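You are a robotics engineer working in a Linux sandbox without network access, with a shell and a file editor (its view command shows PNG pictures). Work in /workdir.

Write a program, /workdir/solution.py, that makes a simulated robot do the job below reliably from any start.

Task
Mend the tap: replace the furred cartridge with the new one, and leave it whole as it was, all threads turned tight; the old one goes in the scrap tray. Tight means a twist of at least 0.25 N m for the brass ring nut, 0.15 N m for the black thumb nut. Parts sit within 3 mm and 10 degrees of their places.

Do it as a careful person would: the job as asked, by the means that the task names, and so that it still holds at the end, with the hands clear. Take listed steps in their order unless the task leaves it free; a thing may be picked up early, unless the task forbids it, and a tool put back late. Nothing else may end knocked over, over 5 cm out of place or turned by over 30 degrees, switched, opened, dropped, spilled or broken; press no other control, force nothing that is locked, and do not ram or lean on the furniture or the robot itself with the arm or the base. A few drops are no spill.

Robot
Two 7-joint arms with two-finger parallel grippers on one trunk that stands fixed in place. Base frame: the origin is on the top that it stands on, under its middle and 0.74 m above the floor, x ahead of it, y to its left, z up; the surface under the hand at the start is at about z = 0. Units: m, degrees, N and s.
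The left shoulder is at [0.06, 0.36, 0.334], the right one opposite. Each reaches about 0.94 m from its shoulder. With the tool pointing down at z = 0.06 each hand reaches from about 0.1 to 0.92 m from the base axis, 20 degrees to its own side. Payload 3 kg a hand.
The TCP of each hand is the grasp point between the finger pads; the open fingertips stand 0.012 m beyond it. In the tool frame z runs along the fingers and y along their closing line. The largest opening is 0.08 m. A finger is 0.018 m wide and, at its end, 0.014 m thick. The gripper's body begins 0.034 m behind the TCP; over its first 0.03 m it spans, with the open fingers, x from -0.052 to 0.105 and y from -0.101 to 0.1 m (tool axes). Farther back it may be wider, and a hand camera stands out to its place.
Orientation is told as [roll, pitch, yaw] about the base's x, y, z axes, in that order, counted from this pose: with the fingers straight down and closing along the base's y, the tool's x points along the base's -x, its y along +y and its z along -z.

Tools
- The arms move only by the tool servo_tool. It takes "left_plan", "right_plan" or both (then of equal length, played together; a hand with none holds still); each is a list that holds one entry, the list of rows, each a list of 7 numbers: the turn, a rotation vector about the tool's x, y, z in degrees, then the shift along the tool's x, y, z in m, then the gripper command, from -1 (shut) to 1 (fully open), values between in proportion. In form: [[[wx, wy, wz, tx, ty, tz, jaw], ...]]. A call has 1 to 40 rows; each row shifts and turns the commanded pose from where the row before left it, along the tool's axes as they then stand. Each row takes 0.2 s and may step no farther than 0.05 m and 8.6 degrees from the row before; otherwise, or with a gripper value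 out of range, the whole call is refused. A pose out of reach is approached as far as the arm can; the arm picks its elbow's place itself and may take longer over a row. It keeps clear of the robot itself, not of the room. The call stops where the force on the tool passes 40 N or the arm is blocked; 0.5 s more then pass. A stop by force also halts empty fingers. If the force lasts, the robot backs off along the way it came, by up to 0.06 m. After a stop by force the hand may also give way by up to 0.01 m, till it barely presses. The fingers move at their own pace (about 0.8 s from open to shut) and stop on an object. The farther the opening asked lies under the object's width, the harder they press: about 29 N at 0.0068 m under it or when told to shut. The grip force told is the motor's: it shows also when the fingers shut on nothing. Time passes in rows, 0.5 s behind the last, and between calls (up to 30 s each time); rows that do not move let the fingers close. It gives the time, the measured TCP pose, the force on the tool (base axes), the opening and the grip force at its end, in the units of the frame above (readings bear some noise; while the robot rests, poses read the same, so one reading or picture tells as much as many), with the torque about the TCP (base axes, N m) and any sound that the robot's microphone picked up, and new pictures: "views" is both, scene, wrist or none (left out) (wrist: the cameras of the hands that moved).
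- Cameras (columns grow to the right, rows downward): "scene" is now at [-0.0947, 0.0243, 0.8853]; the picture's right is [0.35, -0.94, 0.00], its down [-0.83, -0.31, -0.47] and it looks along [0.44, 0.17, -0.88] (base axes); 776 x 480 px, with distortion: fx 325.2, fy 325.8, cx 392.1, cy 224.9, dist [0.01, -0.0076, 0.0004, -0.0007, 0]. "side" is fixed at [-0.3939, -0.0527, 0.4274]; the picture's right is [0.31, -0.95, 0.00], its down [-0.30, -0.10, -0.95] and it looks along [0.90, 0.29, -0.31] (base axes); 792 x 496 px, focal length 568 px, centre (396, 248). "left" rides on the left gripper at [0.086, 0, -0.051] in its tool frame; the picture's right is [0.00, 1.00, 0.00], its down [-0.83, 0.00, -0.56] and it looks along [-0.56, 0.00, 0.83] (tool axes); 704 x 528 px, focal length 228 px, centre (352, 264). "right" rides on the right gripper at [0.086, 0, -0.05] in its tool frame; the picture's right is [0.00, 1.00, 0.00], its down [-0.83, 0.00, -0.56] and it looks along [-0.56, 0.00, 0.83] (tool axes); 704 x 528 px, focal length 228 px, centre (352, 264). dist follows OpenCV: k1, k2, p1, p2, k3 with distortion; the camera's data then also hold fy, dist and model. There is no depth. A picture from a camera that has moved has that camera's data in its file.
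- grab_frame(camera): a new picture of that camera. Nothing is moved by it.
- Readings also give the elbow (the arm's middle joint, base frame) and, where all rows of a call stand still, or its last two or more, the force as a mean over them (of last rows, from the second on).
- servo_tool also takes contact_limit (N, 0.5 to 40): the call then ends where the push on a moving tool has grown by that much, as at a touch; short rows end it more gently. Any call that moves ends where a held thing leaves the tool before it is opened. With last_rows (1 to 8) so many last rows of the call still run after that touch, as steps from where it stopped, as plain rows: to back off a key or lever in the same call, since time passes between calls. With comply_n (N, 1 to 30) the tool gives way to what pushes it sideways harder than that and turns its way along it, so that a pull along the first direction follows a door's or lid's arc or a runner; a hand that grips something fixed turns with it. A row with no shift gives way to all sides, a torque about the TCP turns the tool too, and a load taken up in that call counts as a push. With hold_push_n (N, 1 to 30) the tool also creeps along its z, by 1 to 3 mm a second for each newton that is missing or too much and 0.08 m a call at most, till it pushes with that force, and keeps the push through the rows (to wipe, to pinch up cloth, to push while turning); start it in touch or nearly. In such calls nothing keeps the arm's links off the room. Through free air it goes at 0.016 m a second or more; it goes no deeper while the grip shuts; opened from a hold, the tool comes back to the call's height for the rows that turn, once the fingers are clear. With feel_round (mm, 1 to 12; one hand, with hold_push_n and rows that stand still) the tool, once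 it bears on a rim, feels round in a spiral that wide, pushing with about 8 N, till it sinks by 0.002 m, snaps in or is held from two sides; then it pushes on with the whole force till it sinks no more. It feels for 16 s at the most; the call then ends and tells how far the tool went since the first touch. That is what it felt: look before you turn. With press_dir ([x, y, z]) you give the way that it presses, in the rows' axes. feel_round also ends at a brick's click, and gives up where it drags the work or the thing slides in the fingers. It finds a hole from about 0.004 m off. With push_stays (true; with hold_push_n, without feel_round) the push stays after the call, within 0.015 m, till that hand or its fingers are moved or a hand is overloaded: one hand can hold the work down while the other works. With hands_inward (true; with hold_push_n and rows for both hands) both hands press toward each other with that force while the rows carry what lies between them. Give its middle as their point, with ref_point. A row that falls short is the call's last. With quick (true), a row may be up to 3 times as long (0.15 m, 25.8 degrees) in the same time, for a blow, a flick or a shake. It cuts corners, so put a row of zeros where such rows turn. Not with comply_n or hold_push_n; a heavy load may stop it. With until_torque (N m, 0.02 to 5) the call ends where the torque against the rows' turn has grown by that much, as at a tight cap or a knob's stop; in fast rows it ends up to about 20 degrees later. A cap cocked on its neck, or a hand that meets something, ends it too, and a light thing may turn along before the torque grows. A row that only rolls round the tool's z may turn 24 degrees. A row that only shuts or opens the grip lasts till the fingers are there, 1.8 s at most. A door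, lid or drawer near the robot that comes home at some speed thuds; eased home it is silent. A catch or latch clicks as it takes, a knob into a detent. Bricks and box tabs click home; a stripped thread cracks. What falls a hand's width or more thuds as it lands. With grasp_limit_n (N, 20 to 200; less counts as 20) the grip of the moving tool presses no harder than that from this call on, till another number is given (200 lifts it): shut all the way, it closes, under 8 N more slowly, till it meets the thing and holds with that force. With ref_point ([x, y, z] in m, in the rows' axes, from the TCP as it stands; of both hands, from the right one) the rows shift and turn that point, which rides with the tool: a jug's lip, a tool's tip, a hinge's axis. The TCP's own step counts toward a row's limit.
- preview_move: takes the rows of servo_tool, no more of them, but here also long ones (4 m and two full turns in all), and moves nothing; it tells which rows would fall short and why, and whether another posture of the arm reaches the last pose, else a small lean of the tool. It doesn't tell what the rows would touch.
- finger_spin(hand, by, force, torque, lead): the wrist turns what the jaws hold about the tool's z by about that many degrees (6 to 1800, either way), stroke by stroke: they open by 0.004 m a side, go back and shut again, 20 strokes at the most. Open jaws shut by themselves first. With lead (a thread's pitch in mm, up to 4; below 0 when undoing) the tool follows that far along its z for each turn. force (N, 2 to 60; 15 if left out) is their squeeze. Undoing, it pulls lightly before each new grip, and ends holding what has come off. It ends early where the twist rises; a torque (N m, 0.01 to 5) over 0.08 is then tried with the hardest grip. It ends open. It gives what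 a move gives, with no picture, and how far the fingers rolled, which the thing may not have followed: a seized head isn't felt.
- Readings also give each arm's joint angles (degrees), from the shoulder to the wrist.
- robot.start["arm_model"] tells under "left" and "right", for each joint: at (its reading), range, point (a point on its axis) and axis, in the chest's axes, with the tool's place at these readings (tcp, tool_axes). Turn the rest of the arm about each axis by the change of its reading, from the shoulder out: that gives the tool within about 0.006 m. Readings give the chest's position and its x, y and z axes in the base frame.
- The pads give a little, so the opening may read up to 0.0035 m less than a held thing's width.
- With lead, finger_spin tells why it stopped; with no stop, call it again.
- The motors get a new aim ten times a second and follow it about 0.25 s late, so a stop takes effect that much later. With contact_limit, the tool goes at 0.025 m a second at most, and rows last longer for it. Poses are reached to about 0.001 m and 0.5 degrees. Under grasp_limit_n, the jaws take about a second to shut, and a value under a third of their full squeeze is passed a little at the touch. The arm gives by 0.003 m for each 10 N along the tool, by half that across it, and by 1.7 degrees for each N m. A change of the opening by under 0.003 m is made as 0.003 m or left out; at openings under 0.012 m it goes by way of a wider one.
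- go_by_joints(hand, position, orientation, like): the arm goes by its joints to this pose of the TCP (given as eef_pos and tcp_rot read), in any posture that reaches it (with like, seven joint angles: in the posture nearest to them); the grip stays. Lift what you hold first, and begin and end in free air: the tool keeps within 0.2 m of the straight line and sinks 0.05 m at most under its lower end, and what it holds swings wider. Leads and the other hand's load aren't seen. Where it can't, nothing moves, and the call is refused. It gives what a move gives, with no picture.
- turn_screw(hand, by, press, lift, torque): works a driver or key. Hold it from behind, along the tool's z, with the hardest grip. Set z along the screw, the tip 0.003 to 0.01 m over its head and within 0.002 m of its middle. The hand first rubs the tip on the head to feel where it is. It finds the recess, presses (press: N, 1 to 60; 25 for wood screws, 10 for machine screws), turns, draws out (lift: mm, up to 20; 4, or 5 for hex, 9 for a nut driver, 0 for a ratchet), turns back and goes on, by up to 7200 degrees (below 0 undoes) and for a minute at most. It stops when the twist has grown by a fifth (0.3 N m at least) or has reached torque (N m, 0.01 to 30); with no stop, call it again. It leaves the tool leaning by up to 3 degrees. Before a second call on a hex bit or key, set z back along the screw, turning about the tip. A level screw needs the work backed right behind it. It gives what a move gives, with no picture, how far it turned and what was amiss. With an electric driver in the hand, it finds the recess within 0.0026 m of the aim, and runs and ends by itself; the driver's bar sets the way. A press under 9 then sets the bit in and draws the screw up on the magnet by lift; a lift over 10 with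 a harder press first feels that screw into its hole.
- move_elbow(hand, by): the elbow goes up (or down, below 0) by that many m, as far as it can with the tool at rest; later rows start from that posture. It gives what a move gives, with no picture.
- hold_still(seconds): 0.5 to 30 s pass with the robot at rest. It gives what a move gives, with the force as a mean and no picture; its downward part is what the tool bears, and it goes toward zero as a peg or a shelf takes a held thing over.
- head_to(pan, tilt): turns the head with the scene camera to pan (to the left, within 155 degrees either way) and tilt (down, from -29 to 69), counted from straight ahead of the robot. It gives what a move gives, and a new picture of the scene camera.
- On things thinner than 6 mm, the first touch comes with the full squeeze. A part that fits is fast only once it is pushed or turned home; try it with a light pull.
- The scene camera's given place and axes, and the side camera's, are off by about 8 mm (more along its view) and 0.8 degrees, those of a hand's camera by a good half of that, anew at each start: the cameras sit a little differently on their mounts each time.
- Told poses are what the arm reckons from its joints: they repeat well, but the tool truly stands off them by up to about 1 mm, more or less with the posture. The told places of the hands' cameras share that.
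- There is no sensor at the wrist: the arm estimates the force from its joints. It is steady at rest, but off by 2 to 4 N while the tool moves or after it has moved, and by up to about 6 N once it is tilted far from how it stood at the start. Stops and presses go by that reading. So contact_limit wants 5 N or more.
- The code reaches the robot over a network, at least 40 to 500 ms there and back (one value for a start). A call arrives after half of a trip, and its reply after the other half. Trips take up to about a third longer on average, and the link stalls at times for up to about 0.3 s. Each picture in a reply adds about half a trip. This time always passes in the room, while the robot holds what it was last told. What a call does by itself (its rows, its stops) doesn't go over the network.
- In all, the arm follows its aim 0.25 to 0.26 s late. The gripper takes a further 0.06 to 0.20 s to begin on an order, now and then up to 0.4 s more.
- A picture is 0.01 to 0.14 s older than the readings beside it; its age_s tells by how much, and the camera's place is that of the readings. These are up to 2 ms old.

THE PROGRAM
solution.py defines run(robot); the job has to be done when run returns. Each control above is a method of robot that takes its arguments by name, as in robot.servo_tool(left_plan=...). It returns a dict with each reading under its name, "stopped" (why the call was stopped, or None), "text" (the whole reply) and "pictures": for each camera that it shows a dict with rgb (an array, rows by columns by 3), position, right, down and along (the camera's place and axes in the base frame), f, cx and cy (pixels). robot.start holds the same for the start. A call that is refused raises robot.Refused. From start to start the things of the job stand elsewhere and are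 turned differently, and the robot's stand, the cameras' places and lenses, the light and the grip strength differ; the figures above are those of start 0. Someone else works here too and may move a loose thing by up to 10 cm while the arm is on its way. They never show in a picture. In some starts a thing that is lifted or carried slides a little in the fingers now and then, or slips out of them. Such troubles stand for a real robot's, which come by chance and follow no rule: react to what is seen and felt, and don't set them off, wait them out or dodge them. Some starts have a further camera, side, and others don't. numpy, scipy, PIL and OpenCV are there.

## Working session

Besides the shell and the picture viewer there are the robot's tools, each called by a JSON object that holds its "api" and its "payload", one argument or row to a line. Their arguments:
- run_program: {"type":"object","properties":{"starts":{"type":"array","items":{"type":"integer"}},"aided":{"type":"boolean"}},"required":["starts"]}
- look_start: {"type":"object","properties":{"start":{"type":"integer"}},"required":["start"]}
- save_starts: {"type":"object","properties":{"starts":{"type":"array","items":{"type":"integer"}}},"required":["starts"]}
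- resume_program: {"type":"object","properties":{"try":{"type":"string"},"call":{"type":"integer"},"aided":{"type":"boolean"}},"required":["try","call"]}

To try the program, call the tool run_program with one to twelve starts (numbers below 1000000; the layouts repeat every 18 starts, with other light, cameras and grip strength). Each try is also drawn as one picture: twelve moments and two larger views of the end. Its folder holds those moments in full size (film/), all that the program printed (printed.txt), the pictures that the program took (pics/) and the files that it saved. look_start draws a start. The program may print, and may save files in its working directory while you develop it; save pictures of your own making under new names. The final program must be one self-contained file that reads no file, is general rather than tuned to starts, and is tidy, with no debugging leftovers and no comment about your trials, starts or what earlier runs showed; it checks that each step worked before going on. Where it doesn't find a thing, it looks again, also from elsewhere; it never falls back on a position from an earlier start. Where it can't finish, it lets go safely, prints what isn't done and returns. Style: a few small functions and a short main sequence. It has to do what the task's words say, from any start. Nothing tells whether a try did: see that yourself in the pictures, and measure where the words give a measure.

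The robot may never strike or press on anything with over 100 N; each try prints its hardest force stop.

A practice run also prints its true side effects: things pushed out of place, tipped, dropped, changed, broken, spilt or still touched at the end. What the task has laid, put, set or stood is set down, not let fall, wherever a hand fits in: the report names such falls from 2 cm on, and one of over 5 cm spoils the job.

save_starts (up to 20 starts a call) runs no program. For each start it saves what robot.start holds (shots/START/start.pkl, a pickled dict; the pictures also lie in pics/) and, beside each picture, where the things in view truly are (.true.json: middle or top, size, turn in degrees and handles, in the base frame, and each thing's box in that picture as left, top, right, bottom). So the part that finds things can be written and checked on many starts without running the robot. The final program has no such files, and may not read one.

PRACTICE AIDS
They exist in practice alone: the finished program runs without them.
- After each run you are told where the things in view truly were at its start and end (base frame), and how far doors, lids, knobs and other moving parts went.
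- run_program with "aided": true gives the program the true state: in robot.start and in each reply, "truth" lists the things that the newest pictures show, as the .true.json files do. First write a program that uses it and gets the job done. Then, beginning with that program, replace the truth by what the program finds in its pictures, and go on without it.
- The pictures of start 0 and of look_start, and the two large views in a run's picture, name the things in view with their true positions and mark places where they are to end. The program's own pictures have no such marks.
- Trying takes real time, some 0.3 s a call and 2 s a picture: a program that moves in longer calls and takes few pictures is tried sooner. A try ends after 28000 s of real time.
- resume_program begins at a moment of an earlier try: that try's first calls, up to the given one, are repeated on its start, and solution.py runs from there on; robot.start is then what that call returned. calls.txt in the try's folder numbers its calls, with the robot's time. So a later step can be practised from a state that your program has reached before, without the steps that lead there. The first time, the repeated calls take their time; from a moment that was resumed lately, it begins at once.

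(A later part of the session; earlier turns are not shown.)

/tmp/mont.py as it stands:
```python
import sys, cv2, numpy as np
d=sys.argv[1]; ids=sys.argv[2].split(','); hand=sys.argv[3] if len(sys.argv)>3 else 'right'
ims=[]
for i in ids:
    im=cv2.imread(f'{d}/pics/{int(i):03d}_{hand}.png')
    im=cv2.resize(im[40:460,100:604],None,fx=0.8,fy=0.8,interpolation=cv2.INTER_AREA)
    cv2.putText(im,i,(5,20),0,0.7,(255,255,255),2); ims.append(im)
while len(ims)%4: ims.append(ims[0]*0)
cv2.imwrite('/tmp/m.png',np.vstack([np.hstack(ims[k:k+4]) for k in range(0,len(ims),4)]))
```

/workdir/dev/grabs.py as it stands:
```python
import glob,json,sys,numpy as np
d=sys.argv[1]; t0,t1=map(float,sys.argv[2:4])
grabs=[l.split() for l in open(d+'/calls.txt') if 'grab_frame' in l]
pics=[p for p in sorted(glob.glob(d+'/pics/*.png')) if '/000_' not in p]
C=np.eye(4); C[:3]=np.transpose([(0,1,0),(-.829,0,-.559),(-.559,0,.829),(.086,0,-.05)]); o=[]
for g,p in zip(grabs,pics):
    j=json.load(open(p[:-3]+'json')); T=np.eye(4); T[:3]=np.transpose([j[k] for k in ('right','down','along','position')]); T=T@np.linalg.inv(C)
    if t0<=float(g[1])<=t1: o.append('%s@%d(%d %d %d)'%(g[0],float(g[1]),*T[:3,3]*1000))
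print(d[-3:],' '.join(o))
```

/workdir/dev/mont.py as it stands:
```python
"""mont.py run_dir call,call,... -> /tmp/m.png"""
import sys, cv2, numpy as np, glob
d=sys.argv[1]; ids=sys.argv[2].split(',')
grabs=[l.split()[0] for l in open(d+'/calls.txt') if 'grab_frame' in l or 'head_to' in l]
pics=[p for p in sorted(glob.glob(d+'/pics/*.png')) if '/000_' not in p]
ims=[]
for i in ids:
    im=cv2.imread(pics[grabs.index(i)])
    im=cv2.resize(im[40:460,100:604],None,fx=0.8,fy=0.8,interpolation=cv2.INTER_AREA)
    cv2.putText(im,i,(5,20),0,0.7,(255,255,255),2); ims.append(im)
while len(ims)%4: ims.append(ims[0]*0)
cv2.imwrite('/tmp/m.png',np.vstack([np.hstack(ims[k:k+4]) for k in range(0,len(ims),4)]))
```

{"api": "run_program", "payload": {
  "starts": [3011,17422,48803,90517,133330,271829,314160,424243,577216,693148,808081,999983]
}}

```text
start 3011: the program ran to its end; ended at 937 s after 325 calls; force stops 0; side effects: none; picture: runs/056_start3011/film.png
truly, at the start (base frame, m): cartridge middle [0.202, 0.253, 0.04], turned -47.0 degrees; mixer lever middle [0.353, 0.226, 0.139], turned -135.0 degrees; chrome cover middle [0.375, 0.247, 0.112], turned -135.0 degrees; black thumb nut middle [0.375, 0.247, 0.158], turned -135.0 degrees; mixer scrap top [0.184, 0.071, 0.004], turned -135.0 degrees; leaflet middle [0.637, 0.13, 0.133], turned -148.0 degrees
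truly, at the end (base frame, m): cartridge middle [0.374, 0.248, 0.117], turned -134.0 degrees; mixer lever middle [0.353, 0.225, 0.139], turned -134.0 degrees; chrome cover middle [0.375, 0.247, 0.112], turned -135.0 degrees; black thumb nut middle [0.375, 0.247, 0.158], turned -47.0 degrees; furred cartridge middle [0.184, 0.072, 0.044], turned 180.0 degrees; mixer scrap top [0.184, 0.071, 0.004], turned -135.0 degrees; leaflet middle [0.637, 0.13, 0.133], turned -148.0 degrees; scrap tray middle [0.184, 0.071, 0.015], turned -135.0 degrees
The tap is mended.

start 17422: the program ran to its end; ended at 967 s after 331 calls; force stops 0; side effects: none; picture: runs/056_start17422/film.png
truly, at the start (base frame, m): cartridge middle [0.341, 0.376, 0.04], turned 54.0 degrees; mixer lever middle [0.318, 0.19, 0.139], turned -135.0 degrees; chrome cover middle [0.339, 0.212, 0.112], turned -135.0 degrees; black thumb nut middle [0.339, 0.212, 0.158], turned -135.0 degrees; mixer scrap top [0.148, 0.035, 0.004], turned -135.0 degrees; leaflet middle [0.539, 0.08, 0.133], turned -148.0 degrees
truly, at the end (base frame, m): cartridge middle [0.339, 0.213, 0.117], turned -135.0 degrees; mixer lever middle [0.318, 0.19, 0.139], turned -135.0 degrees; chrome cover middle [0.339, 0.212, 0.112], turned -135.0 degrees; black thumb nut middle [0.339, 0.212, 0.158], turned -40.0 degrees; furred cartridge middle [0.147, 0.034, 0.044], turned 144.0 degrees; mixer scrap top [0.149, 0.035, 0.004], turned -135.0 degrees; leaflet middle [0.539, 0.08, 0.133], turned -148.0 degrees; scrap tray middle [0.149, 0.035, 0.015], turned -135.0 degrees
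The tap is mended.

start 48803: the program ran to its end; ended at 983 s after 336 calls; force stops 0; side effects: none; picture: runs/056_start48803/film.png
truly, at the start (base frame, m): cartridge middle [0.202, 0.253, 0.04], turned -47.0 degrees; mixer lever middle [0.353, 0.226, 0.139], turned -135.0 degrees; chrome cover middle [0.375, 0.247, 0.112], turned -135.0 degrees; black thumb nut middle [0.375, 0.247, 0.158], turned -135.0 degrees; mixer scrap top [0.184, 0.071, 0.004], turned -135.0 degrees; leaflet middle [0.637, 0.13, 0.133], turned -148.0 degrees
truly, at the end (base frame, m): cartridge middle [0.374, 0.248, 0.117], turned -135.0 degrees; mixer lever middle [0.353, 0.225, 0.139], turned -135.0 degrees; chrome cover middle [0.375, 0.247, 0.112], turned -135.0 degrees; black thumb nut middle [0.375, 0.247, 0.158], turned -48.0 degrees; furred cartridge middle [0.185, 0.07, 0.044], turned 180.0 degrees; mixer scrap top [0.184, 0.071, 0.004], turned -135.0 degrees; leaflet middle [0.637, 0.13, 0.133], turned -148.0 degrees; scrap tray middle [0.184, 0.071, 0.015], turned -135.0 degrees
The tap is mended.

start 90517: the program ran to its end; ended at 1126 s after 351 calls; force stops 0; side effects: none; picture: runs/056_start90517/film.png
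truly, at the start (base frame, m): cartridge middle [0.084, -0.163, 0.04], turned 69.0 degrees; mixer lever middle [0.34, -0.212, 0.139], turned -45.0 degrees; chrome cover middle [0.318, -0.191, 0.112], turned -45.0 degrees; black thumb nut middle [0.318, -0.191, 0.158], turned -45.0 degrees; mixer scrap top [0.495, -0.382, 0.004], turned -45.0 degrees; leaflet middle [0.566, -0.01, 0.133], turned -61.0 degrees; scrap tray middle [0.495, -0.382, 0.015], turned -45.0 degrees
truly, at the end (base frame, m): cartridge middle [0.317, -0.192, 0.117], turned -45.0 degrees; mixer lever middle [0.34, -0.213, 0.139], turned -45.0 degrees; chrome cover middle [0.318, -0.191, 0.112], turned -45.0 degrees; black thumb nut middle [0.318, -0.191, 0.158], turned 40.0 degrees; furred cartridge middle [0.495, -0.383, 0.044], turned -90.0 degrees; mixer scrap top [0.495, -0.382, 0.004], turned -45.0 degrees; leaflet middle [0.566, -0.01, 0.133], turned -61.0 degrees; scrap tray middle [0.495, -0.382, 0.015], turned -45.0 degrees
The tap is mended.

start 133330: the program ran to its end; ended at 1034 s after 330 calls; force stops 0; side effects: none; picture: runs/056_start133330/film.png
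truly, at the start (base frame, m): cartridge middle [0.353, 0.143, 0.04], turned 32.0 degrees; mixer lever middle [0.353, 0.226, 0.139], turned -135.0 degrees; chrome cover middle [0.375, 0.247, 0.112], turned -135.0 degrees; black thumb nut middle [0.375, 0.247, 0.158], turned -135.0 degrees; mixer scrap top [0.184, 0.071, 0.004], turned -135.0 degrees; leaflet middle [0.616, 0.125, 0.133], turned -128.0 degrees
truly, at the end (base frame, m): cartridge middle [0.374, 0.248, 0.117], turned -135.0 degrees; mixer lever middle [0.353, 0.226, 0.139], turned -136.0 degrees; chrome cover middle [0.375, 0.247, 0.112], turned -135.0 degrees; black thumb nut middle [0.375, 0.247, 0.158], turned -47.0 degrees; furred cartridge middle [0.185, 0.07, 0.044], turned 180.0 degrees; mixer scrap top [0.184, 0.071, 0.004], turned -135.0 degrees; leaflet middle [0.616, 0.125, 0.133], turned -128.0 degrees; scrap tray middle [0.184, 0.071, 0.015], turned -135.0 degrees
The tap is mended.

start 271829: the program ran to its end; ended at 886 s after 306 calls; force stops 0; side effects: none; picture: runs/056_start271829/film.png
truly, at the start (base frame, m): cartridge middle [0.511, 0.407, 0.04], turned 29.0 degrees; mixer lever middle [0.353, 0.226, 0.139], turned -135.0 degrees; chrome cover middle [0.375, 0.247, 0.112], turned -135.0 degrees; black thumb nut middle [0.375, 0.247, 0.158], turned -135.0 degrees; mixer scrap top [0.184, 0.071, 0.004], turned -135.0 degrees; leaflet middle [0.606, 0.057, 0.133], turned -140.0 degrees
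truly, at the end (base frame, m): cartridge middle [0.374, 0.248, 0.117], turned -135.0 degrees; mixer lever middle [0.353, 0.225, 0.139], turned -135.0 degrees; chrome cover middle [0.375, 0.247, 0.112], turned -135.0 degrees; black thumb nut middle [0.375, 0.247, 0.158], turned -45.0 degrees; furred cartridge middle [0.184, 0.07, 0.044], turned 180.0 degrees; mixer scrap top [0.184, 0.071, 0.004], turned -135.0 degrees; leaflet middle [0.606, 0.057, 0.133], turned -140.0 degrees; scrap tray middle [0.184, 0.071, 0.015], turned -135.0 degrees
The tap is mended.

start 314160: the program ran to its end; ended at 941 s after 317 calls; force stops 0; side effects: none; picture: runs/056_start314160/film.png
truly, at the start (base frame, m): cartridge middle [0.166, -0.071, 0.04], turned 124.0 degrees; mixer lever middle [0.34, -0.212, 0.139], turned -45.0 degrees; chrome cover middle [0.318, -0.191, 0.112], turned -45.0 degrees; black thumb nut middle [0.318, -0.191, 0.158], turned -45.0 degrees; mixer scrap top [0.495, -0.382, 0.004], turned -45.0 degrees; leaflet middle [0.582, -0.022, 0.133], turned -26.0 degrees; scrap tray middle [0.495, -0.382, 0.015], turned -45.0 degrees
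truly, at the end (base frame, m): cartridge middle [0.317, -0.192, 0.117], turned -45.0 degrees; mixer lever middle [0.34, -0.213, 0.139], turned -46.0 degrees; chrome cover middle [0.318, -0.191, 0.112], turned -45.0 degrees; black thumb nut middle [0.318, -0.191, 0.158], turned 51.0 degrees; mixer scrap top [0.495, -0.382, 0.004], turned -45.0 degrees; leaflet middle [0.582, -0.022, 0.133], turned -26.0 degrees; scrap tray middle [0.495, -0.382, 0.015], turned -45.0 degrees
The tap is mended.

start 424243: the program ran to its end; ended at 923 s after 296 calls; force stops 0; side effects: none; picture: runs/056_start424243/film.png
truly, at the start (base frame, m): cartridge middle [0.425, 0.401, 0.04], turned 69.0 degrees; mixer lever middle [0.353, 0.226, 0.139], turned -135.0 degrees; chrome cover middle [0.375, 0.247, 0.112], turned -135.0 degrees; black thumb nut middle [0.375, 0.247, 0.158], turned -135.0 degrees; mixer scrap top [0.184, 0.071, 0.004], turned -135.0 degrees; leaflet middle [0.588, 0.072, 0.133], turned -152.0 degrees
truly, at the end (base frame, m): cartridge middle [0.374, 0.248, 0.117], turned -136.0 degrees; mixer lever middle [0.353, 0.226, 0.139], turned -136.0 degrees; chrome cover middle [0.375, 0.247, 0.112], turned -135.0 degrees; black thumb nut middle [0.375, 0.247, 0.158], turned -16.0 degrees; furred cartridge middle [0.184, 0.07, 0.044], turned 180.0 degrees; mixer scrap top [0.184, 0.071, 0.004], turned -135.0 degrees; leaflet middle [0.588, 0.072, 0.133], turned -152.0 degrees; scrap tray middle [0.184, 0.071, 0.015], turned -135.0 degrees
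The tap is mended.

start 577216: the program ran to its end; ended at 1005 s after 339 calls; force stops 0; side effects: none; picture: runs/056_start577216/film.png
truly, at the start (base frame, m): cartridge middle [0.22, -0.266, 0.04], turned -53.0 degrees; mixer lever middle [0.34, -0.212, 0.139], turned -45.0 degrees; chrome cover middle [0.318, -0.191, 0.112], turned -45.0 degrees; black thumb nut middle [0.318, -0.191, 0.158], turned -45.0 degrees; mixer scrap top [0.495, -0.382, 0.004], turned -45.0 degrees; leaflet middle [0.592, -0.084, 0.133], turned -27.0 degrees; scrap tray middle [0.495, -0.382, 0.015], turned -45.0 degrees
truly, at the end (base frame, m): cartridge middle [0.317, -0.192, 0.117], turned -44.0 degrees; mixer lever middle [0.34, -0.213, 0.139], turned -45.0 degrees; chrome cover middle [0.318, -0.191, 0.112], turned -45.0 degrees; black thumb nut middle [0.318, -0.191, 0.158], turned 18.0 degrees; furred cartridge middle [0.496, -0.382, 0.044], turned -90.0 degrees; mixer scrap top [0.495, -0.382, 0.004], turned -45.0 degrees; leaflet middle [0.592, -0.084, 0.133], turned -27.0 degrees; scrap tray middle [0.495, -0.382, 0.015], turned -45.0 degrees
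The tap is mended.

start 693148: the program ran to its end; ended at 986 s after 331 calls; force stops 0; side effects: none; picture: runs/056_start693148/film.png
truly, at the start (base frame, m): cartridge middle [0.353, 0.143, 0.04], turned 32.0 degrees; mixer lever middle [0.353, 0.226, 0.139], turned -135.0 degrees; chrome cover middle [0.375, 0.247, 0.112], turned -135.0 degrees; black thumb nut middle [0.375, 0.247, 0.158], turned -135.0 degrees; mixer scrap top [0.184, 0.071, 0.004], turned -135.0 degrees; leaflet middle [0.616, 0.125, 0.133], turned -128.0 degrees
truly, at the end (base frame, m): cartridge middle [0.374, 0.248, 0.117], turned -135.0 degrees; mixer lever middle [0.353, 0.225, 0.139], turned -135.0 degrees; chrome cover middle [0.375, 0.247, 0.112], turned -134.0 degrees; black thumb nut middle [0.375, 0.247, 0.158], turned -49.0 degrees; furred cartridge middle [0.184, 0.071, 0.044], turned 180.0 degrees; mixer scrap top [0.184, 0.071, 0.004], turned -135.0 degrees; leaflet middle [0.616, 0.125, 0.133], turned -128.0 degrees; scrap tray middle [0.184, 0.071, 0.015], turned -135.0 degrees
The tap is mended.

start 808081: the program ran to its end; ended at 1101 s after 377 calls; force stops 0; side effects: none; picture: runs/056_start808081/film.png
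truly, at the start (base frame, m): cartridge middle [0.304, 0.49, 0.04], turned 7.0 degrees; mixer lever middle [0.353, 0.226, 0.139], turned -135.0 degrees; chrome cover middle [0.375, 0.247, 0.112], turned -135.0 degrees; black thumb nut middle [0.375, 0.247, 0.158], turned -135.0 degrees; mixer scrap top [0.184, 0.071, 0.004], turned -135.0 degrees; leaflet middle [0.558, 0.044, 0.133], turned -153.0 degrees
truly, at the end (base frame, m): cartridge middle [0.374, 0.248, 0.117], turned -136.0 degrees; mixer lever middle [0.352, 0.226, 0.139], turned -136.0 degrees; chrome cover middle [0.375, 0.247, 0.112], turned -136.0 degrees; black thumb nut middle [0.375, 0.247, 0.158], turned -56.0 degrees; furred cartridge middle [0.184, 0.069, 0.044], turned 180.0 degrees; mixer scrap top [0.184, 0.071, 0.004], turned -135.0 degrees; leaflet middle [0.558, 0.044, 0.133], turned -153.0 degrees; scrap tray middle [0.184, 0.071, 0.015], turned -135.0 degrees
Trying again: the jaws did not get what they were to take.
Trying again: the brass ring nut is not where it was.
The tap is mended.

start 999983: the program ran to its end; ended at 931 s after 329 calls; force stops 0; side effects: none; picture: runs/056_start999983/film.png
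truly, at the start (base frame, m): cartridge middle [0.511, 0.407, 0.04], turned 29.0 degrees; mixer lever middle [0.353, 0.226, 0.139], turned -135.0 degrees; chrome cover middle [0.375, 0.247, 0.112], turned -135.0 degrees; black thumb nut middle [0.375, 0.247, 0.158], turned -135.0 degrees; mixer scrap top [0.184, 0.071, 0.004], turned -135.0 degrees; leaflet middle [0.606, 0.057, 0.133], turned -140.0 degrees
truly, at the end (base frame, m): cartridge middle [0.374, 0.248, 0.117], turned -135.0 degrees; mixer lever middle [0.353, 0.226, 0.139], turned -135.0 degrees; chrome cover middle [0.375, 0.247, 0.112], turned -134.0 degrees; black thumb nut middle [0.375, 0.247, 0.158], turned -45.0 degrees; furred cartridge middle [0.183, 0.07, 0.044], turned 175.0 degrees; mixer scrap top [0.184, 0.071, 0.004], turned -135.0 degrees; leaflet middle [0.606, 0.057, 0.133], turned -140.0 degrees; scrap tray middle [0.184, 0.071, 0.015], turned -135.0 degrees
The tap is mended.
```

```bash
cd /workdir && cmp solution.py dev/solution_055.py && echo same && wc -l solution.py && python dev/grabs.py runs/056_start314160 700 950 | head -60; ls runs/056_start314160
```

```text
same
1562 solution.py
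160 233@712(318 -189 200) 236@715(194 9 117) 248@738(317 -190 200) 259@760(317 -190 201) 262@764(405 -521 104) 271@782(317 -190 201) 277@793(316 -190 201) 281@798(255 -50 106) 289@814(317 -190 200) 314@935(316 -186 201)
calls.txt
film
film.png
pics
printed.txt
solution.py
```

```bash
cd /workdir && python dev/mont.py runs/056_start314160 262 && cat runs/056_start314160/printed.txt | tail -30
```

```text
The tap is mended.
```

View /workdir/runs/056_start314160/film.png

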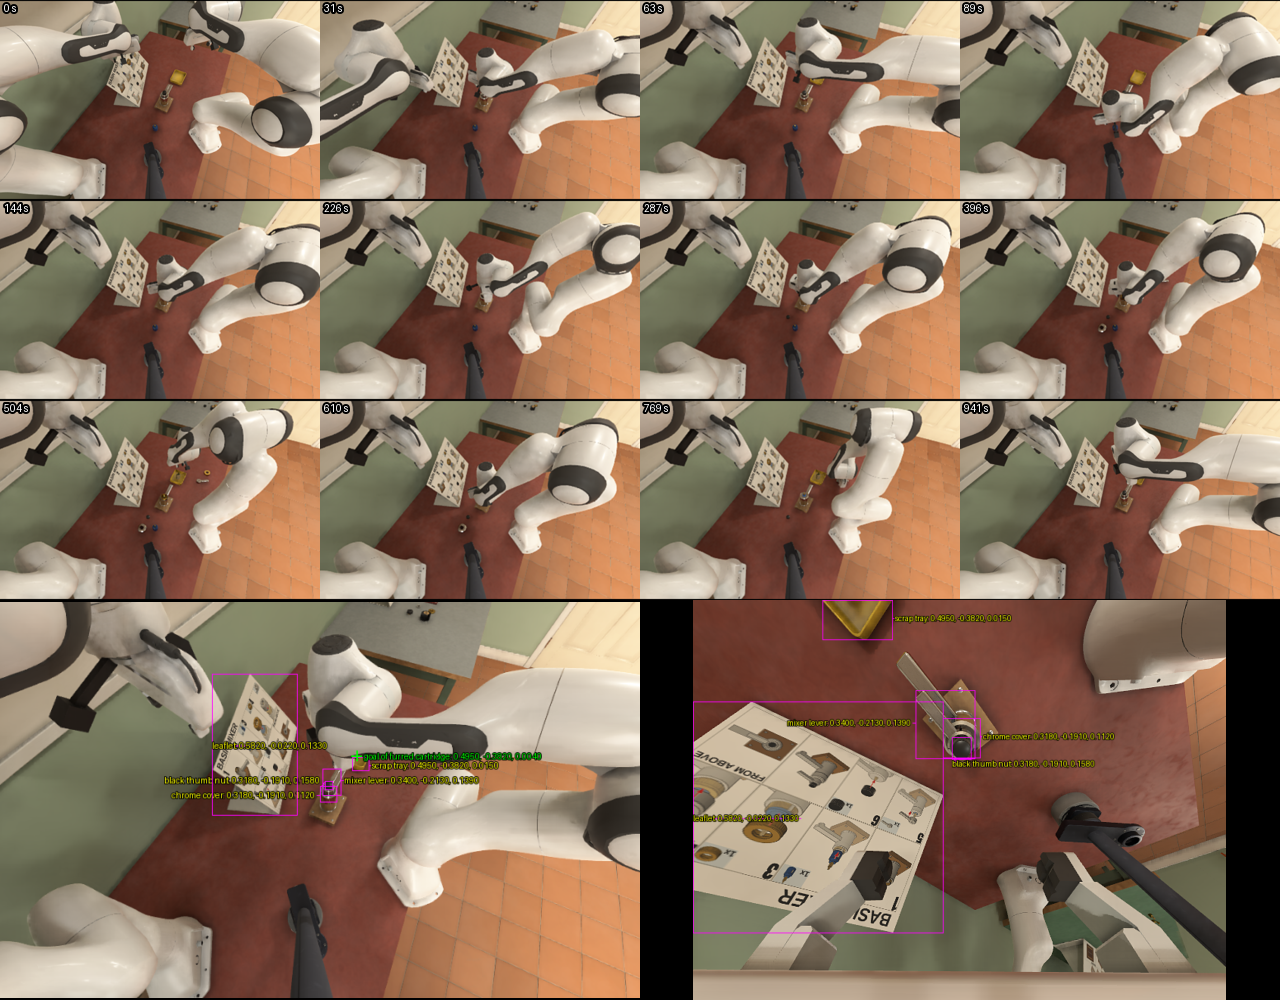

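View /tmp/m.png

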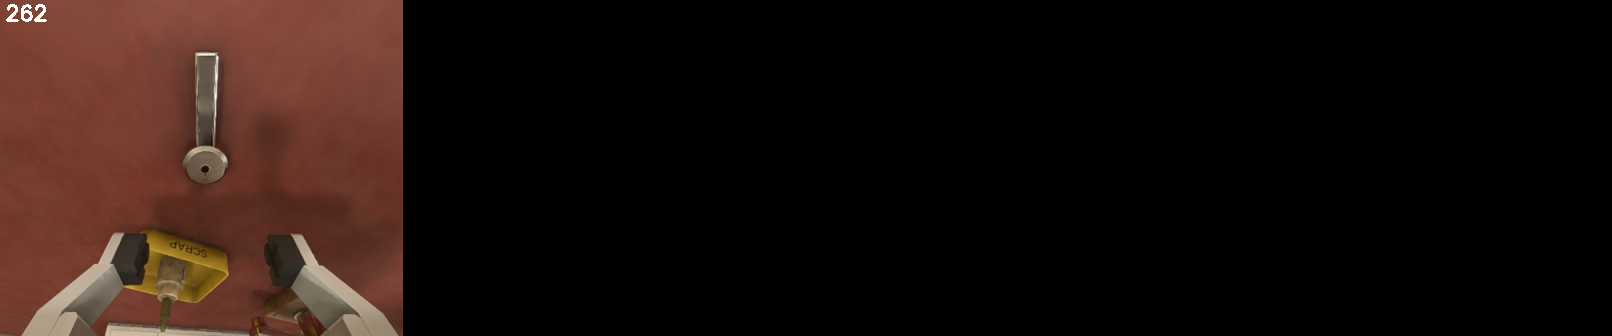

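```bash
cd /workdir && cat runs/056_start808081/printed.txt; python dev/grabs.py runs/056_start808081 350 800; cat dev/mont.py
```

```text
Trying again: the jaws did not get what they were to take.
Trying again: the brass ring nut is not where it was.
The tap is mended.
081 144@469(380 545 109) 149@481(380 545 105) 152@486(375 249 199) 162@501(184 69 156) 167@512(185 70 158) 168@513(185 69 158) 172@518(338 497 160) 183@539(716 567 160) 189@554(681 564 188) 191@558(681 565 188) 193@563(681 564 187) 196@578(681 567 152) 208@598(375 248 199) 216@616(375 246 199) 219@621(382 545 109) 231@640(381 545 108) 233@643(381 545 120) 235@648(380 545 119) 237@652(380 545 120) 239@654(380 544 339) 241@658(381 545 339) 243@662(382 545 339) 245@671(291 559 119) 247@675(290 560 119) 249@679(291 558 119) 254@700(290 558 108) 261@716(374 247 199)
"""mont.py run_dir call,call,... -> /tmp/m.png"""
import sys, cv2, numpy as np, glob
d=sys.argv[1]; ids=sys.argv[2].split(',')
grabs=[l.split()[0] for l in open(d+'/calls.txt') if 'grab_frame' in l or 'head_to' in l]
pics=[p for p in sorted(glob.glob(d+'/pics/*.png')) if '/000_' not in p]
ims=[]
for i in ids:
    im=cv2.imread(pics[grabs.index(i)])
    im=cv2.resize(im[40:460,100:604],None,fx=0.8,fy=0.8,interpolation=cv2.INTER_AREA)
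    cv2.putText(im,i,(5,20),0,0.7,(255,255,255),2); ims.append(im)
while len(ims)%4: ims.append(ims[0]*0)
cv2.imwrite('/tmp/m.png',np.vstack([np.hstack(ims[k:k+4]) for k in range(0,len(ims),4)]))
```

```bash
cd /workdir && python dev/mont.py runs/056_start808081 149,219,231,233,239,245,254,261 && sed -n '219,232p' runs/056_start808081/calls.txt | cut -c1-220
```

```text
219 621.0 s grab_frame
220 625.1 s servo_tool
221 627.8 s servo_tool
222 628.7 s servo_tool
223 629.6 s servo_tool
224 630.5 s servo_tool
225 631.4 s servo_tool
226 632.9 s servo_tool
227 634.2 s servo_tool
228 637.2 s servo_tool
229 638.6 s servo_tool
230 640.4 s go_by_joints
231 640.6 s grab_frame
232 643.7 s go_by_joints
```

View /tmp/m.png

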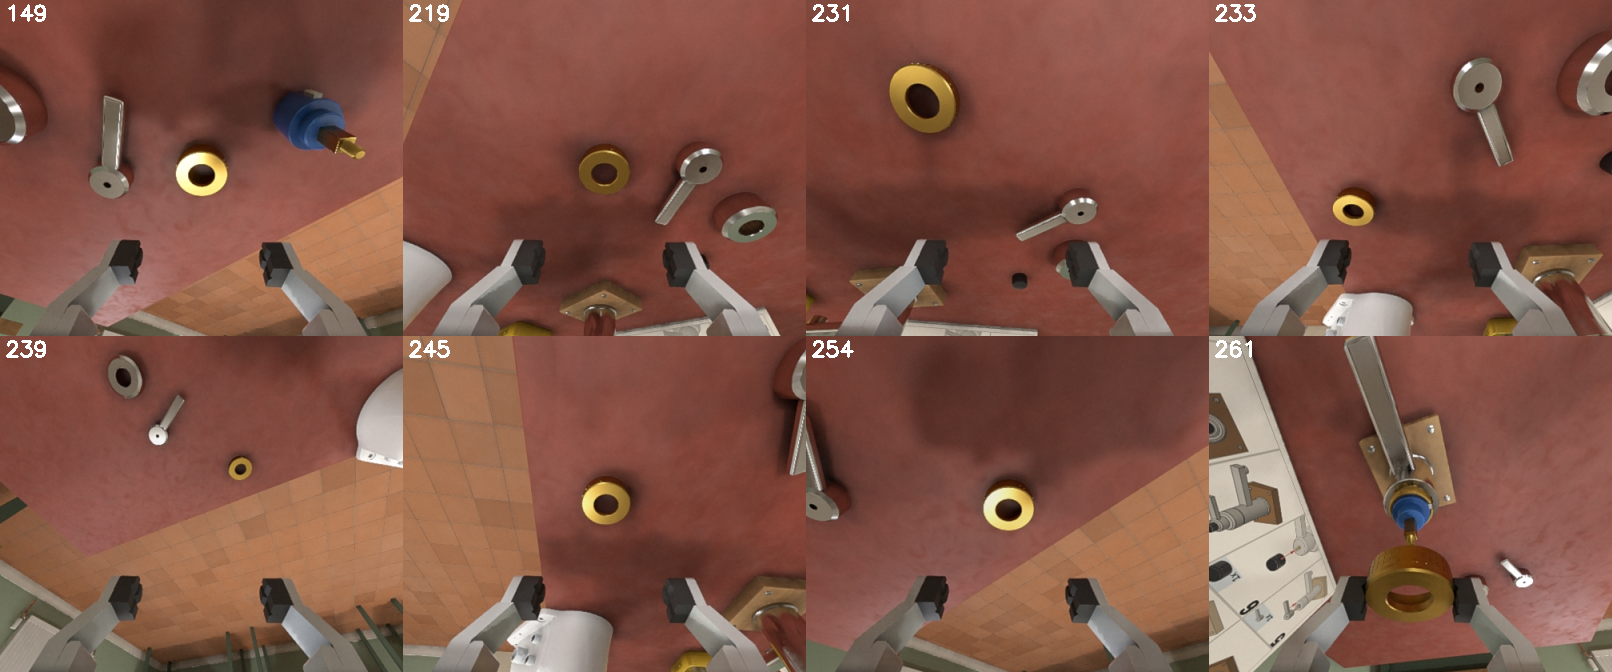

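```bash
cd /workdir && python -m py_compile solution.py && cmp solution.py runs/056_start314160/solution.py && echo identical-to-tested; grep -nE "open\(|imread|imwrite|pickle|np\.(load|save)|truth|true\.json|start [0-9]|debug|TODO" solution.py; grep -nE "^(import|from) " solution.py; tail -40 solution.py
```

```text
identical-to-tested
2:from contextlib import suppress
3:from itertools import accumulate, chain, islice, product, takewhile
5:import cv2
6:import numpy as np
7:from numpy.linalg import inv, norm
8:from scipy.spatial import ConvexHull, KDTree
9:from scipy.spatial.distance import cdist
10:from scipy.spatial.transform import Rotation
        for attempt in range(12):
            try:
                if attempt:
                    self.recover()
                return step(*arguments)
            except (Retry, self.robot.Refused) as trouble:
                print(f"Trying again: {trouble}.")
                if self.arm:
                    self.arm.mishaps.append(self.arm.aim)
        raise GiveUp("too much went wrong")

    def stand_clear(self):
        """Lower what is still held till it touches, let go, and lift the hands away."""
        for arm in self.arms:
            with suppress(Retry, self.robot.Refused):
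                if arm.load:
                    arm.creep(raised(arm.pose, -bottom(arm.pose @ arm.grasp, arm.load.corners)))
            with suppress(Retry, self.robot.Refused):
                arm.load = None
                if not arm.parked:
                    arm.withdraw()
                    arm.move(raised(arm.pose, max(0, HIGH - arm.pose[2, 3])))


def run(robot):
    fitter = Fitter(robot)
    scene = fitter.scene
    outer = [scene.knob, scene.lever, scene.cover, scene.ring]
    steps = ([(fitter.take_off, part) for part in outer] + [(fitter.scrap, scene.old)]
             + [(fitter.fit_on, part) for part in [scene.new] + outer[::-1]])
    try:
        fitter.attempt(fitter.survey)
        while steps:
            fitter.attempt(*steps[0])
            steps.pop(0)
        print("The tap is mended.")
    except GiveUp as reason:
        left = ", ".join(f"{step.__name__.replace('_', ' ')} the {part.name}" for step, part in steps)
        print(f"Stopped: {reason}. Not done: {left}.")
    fitter.stand_clear()
```

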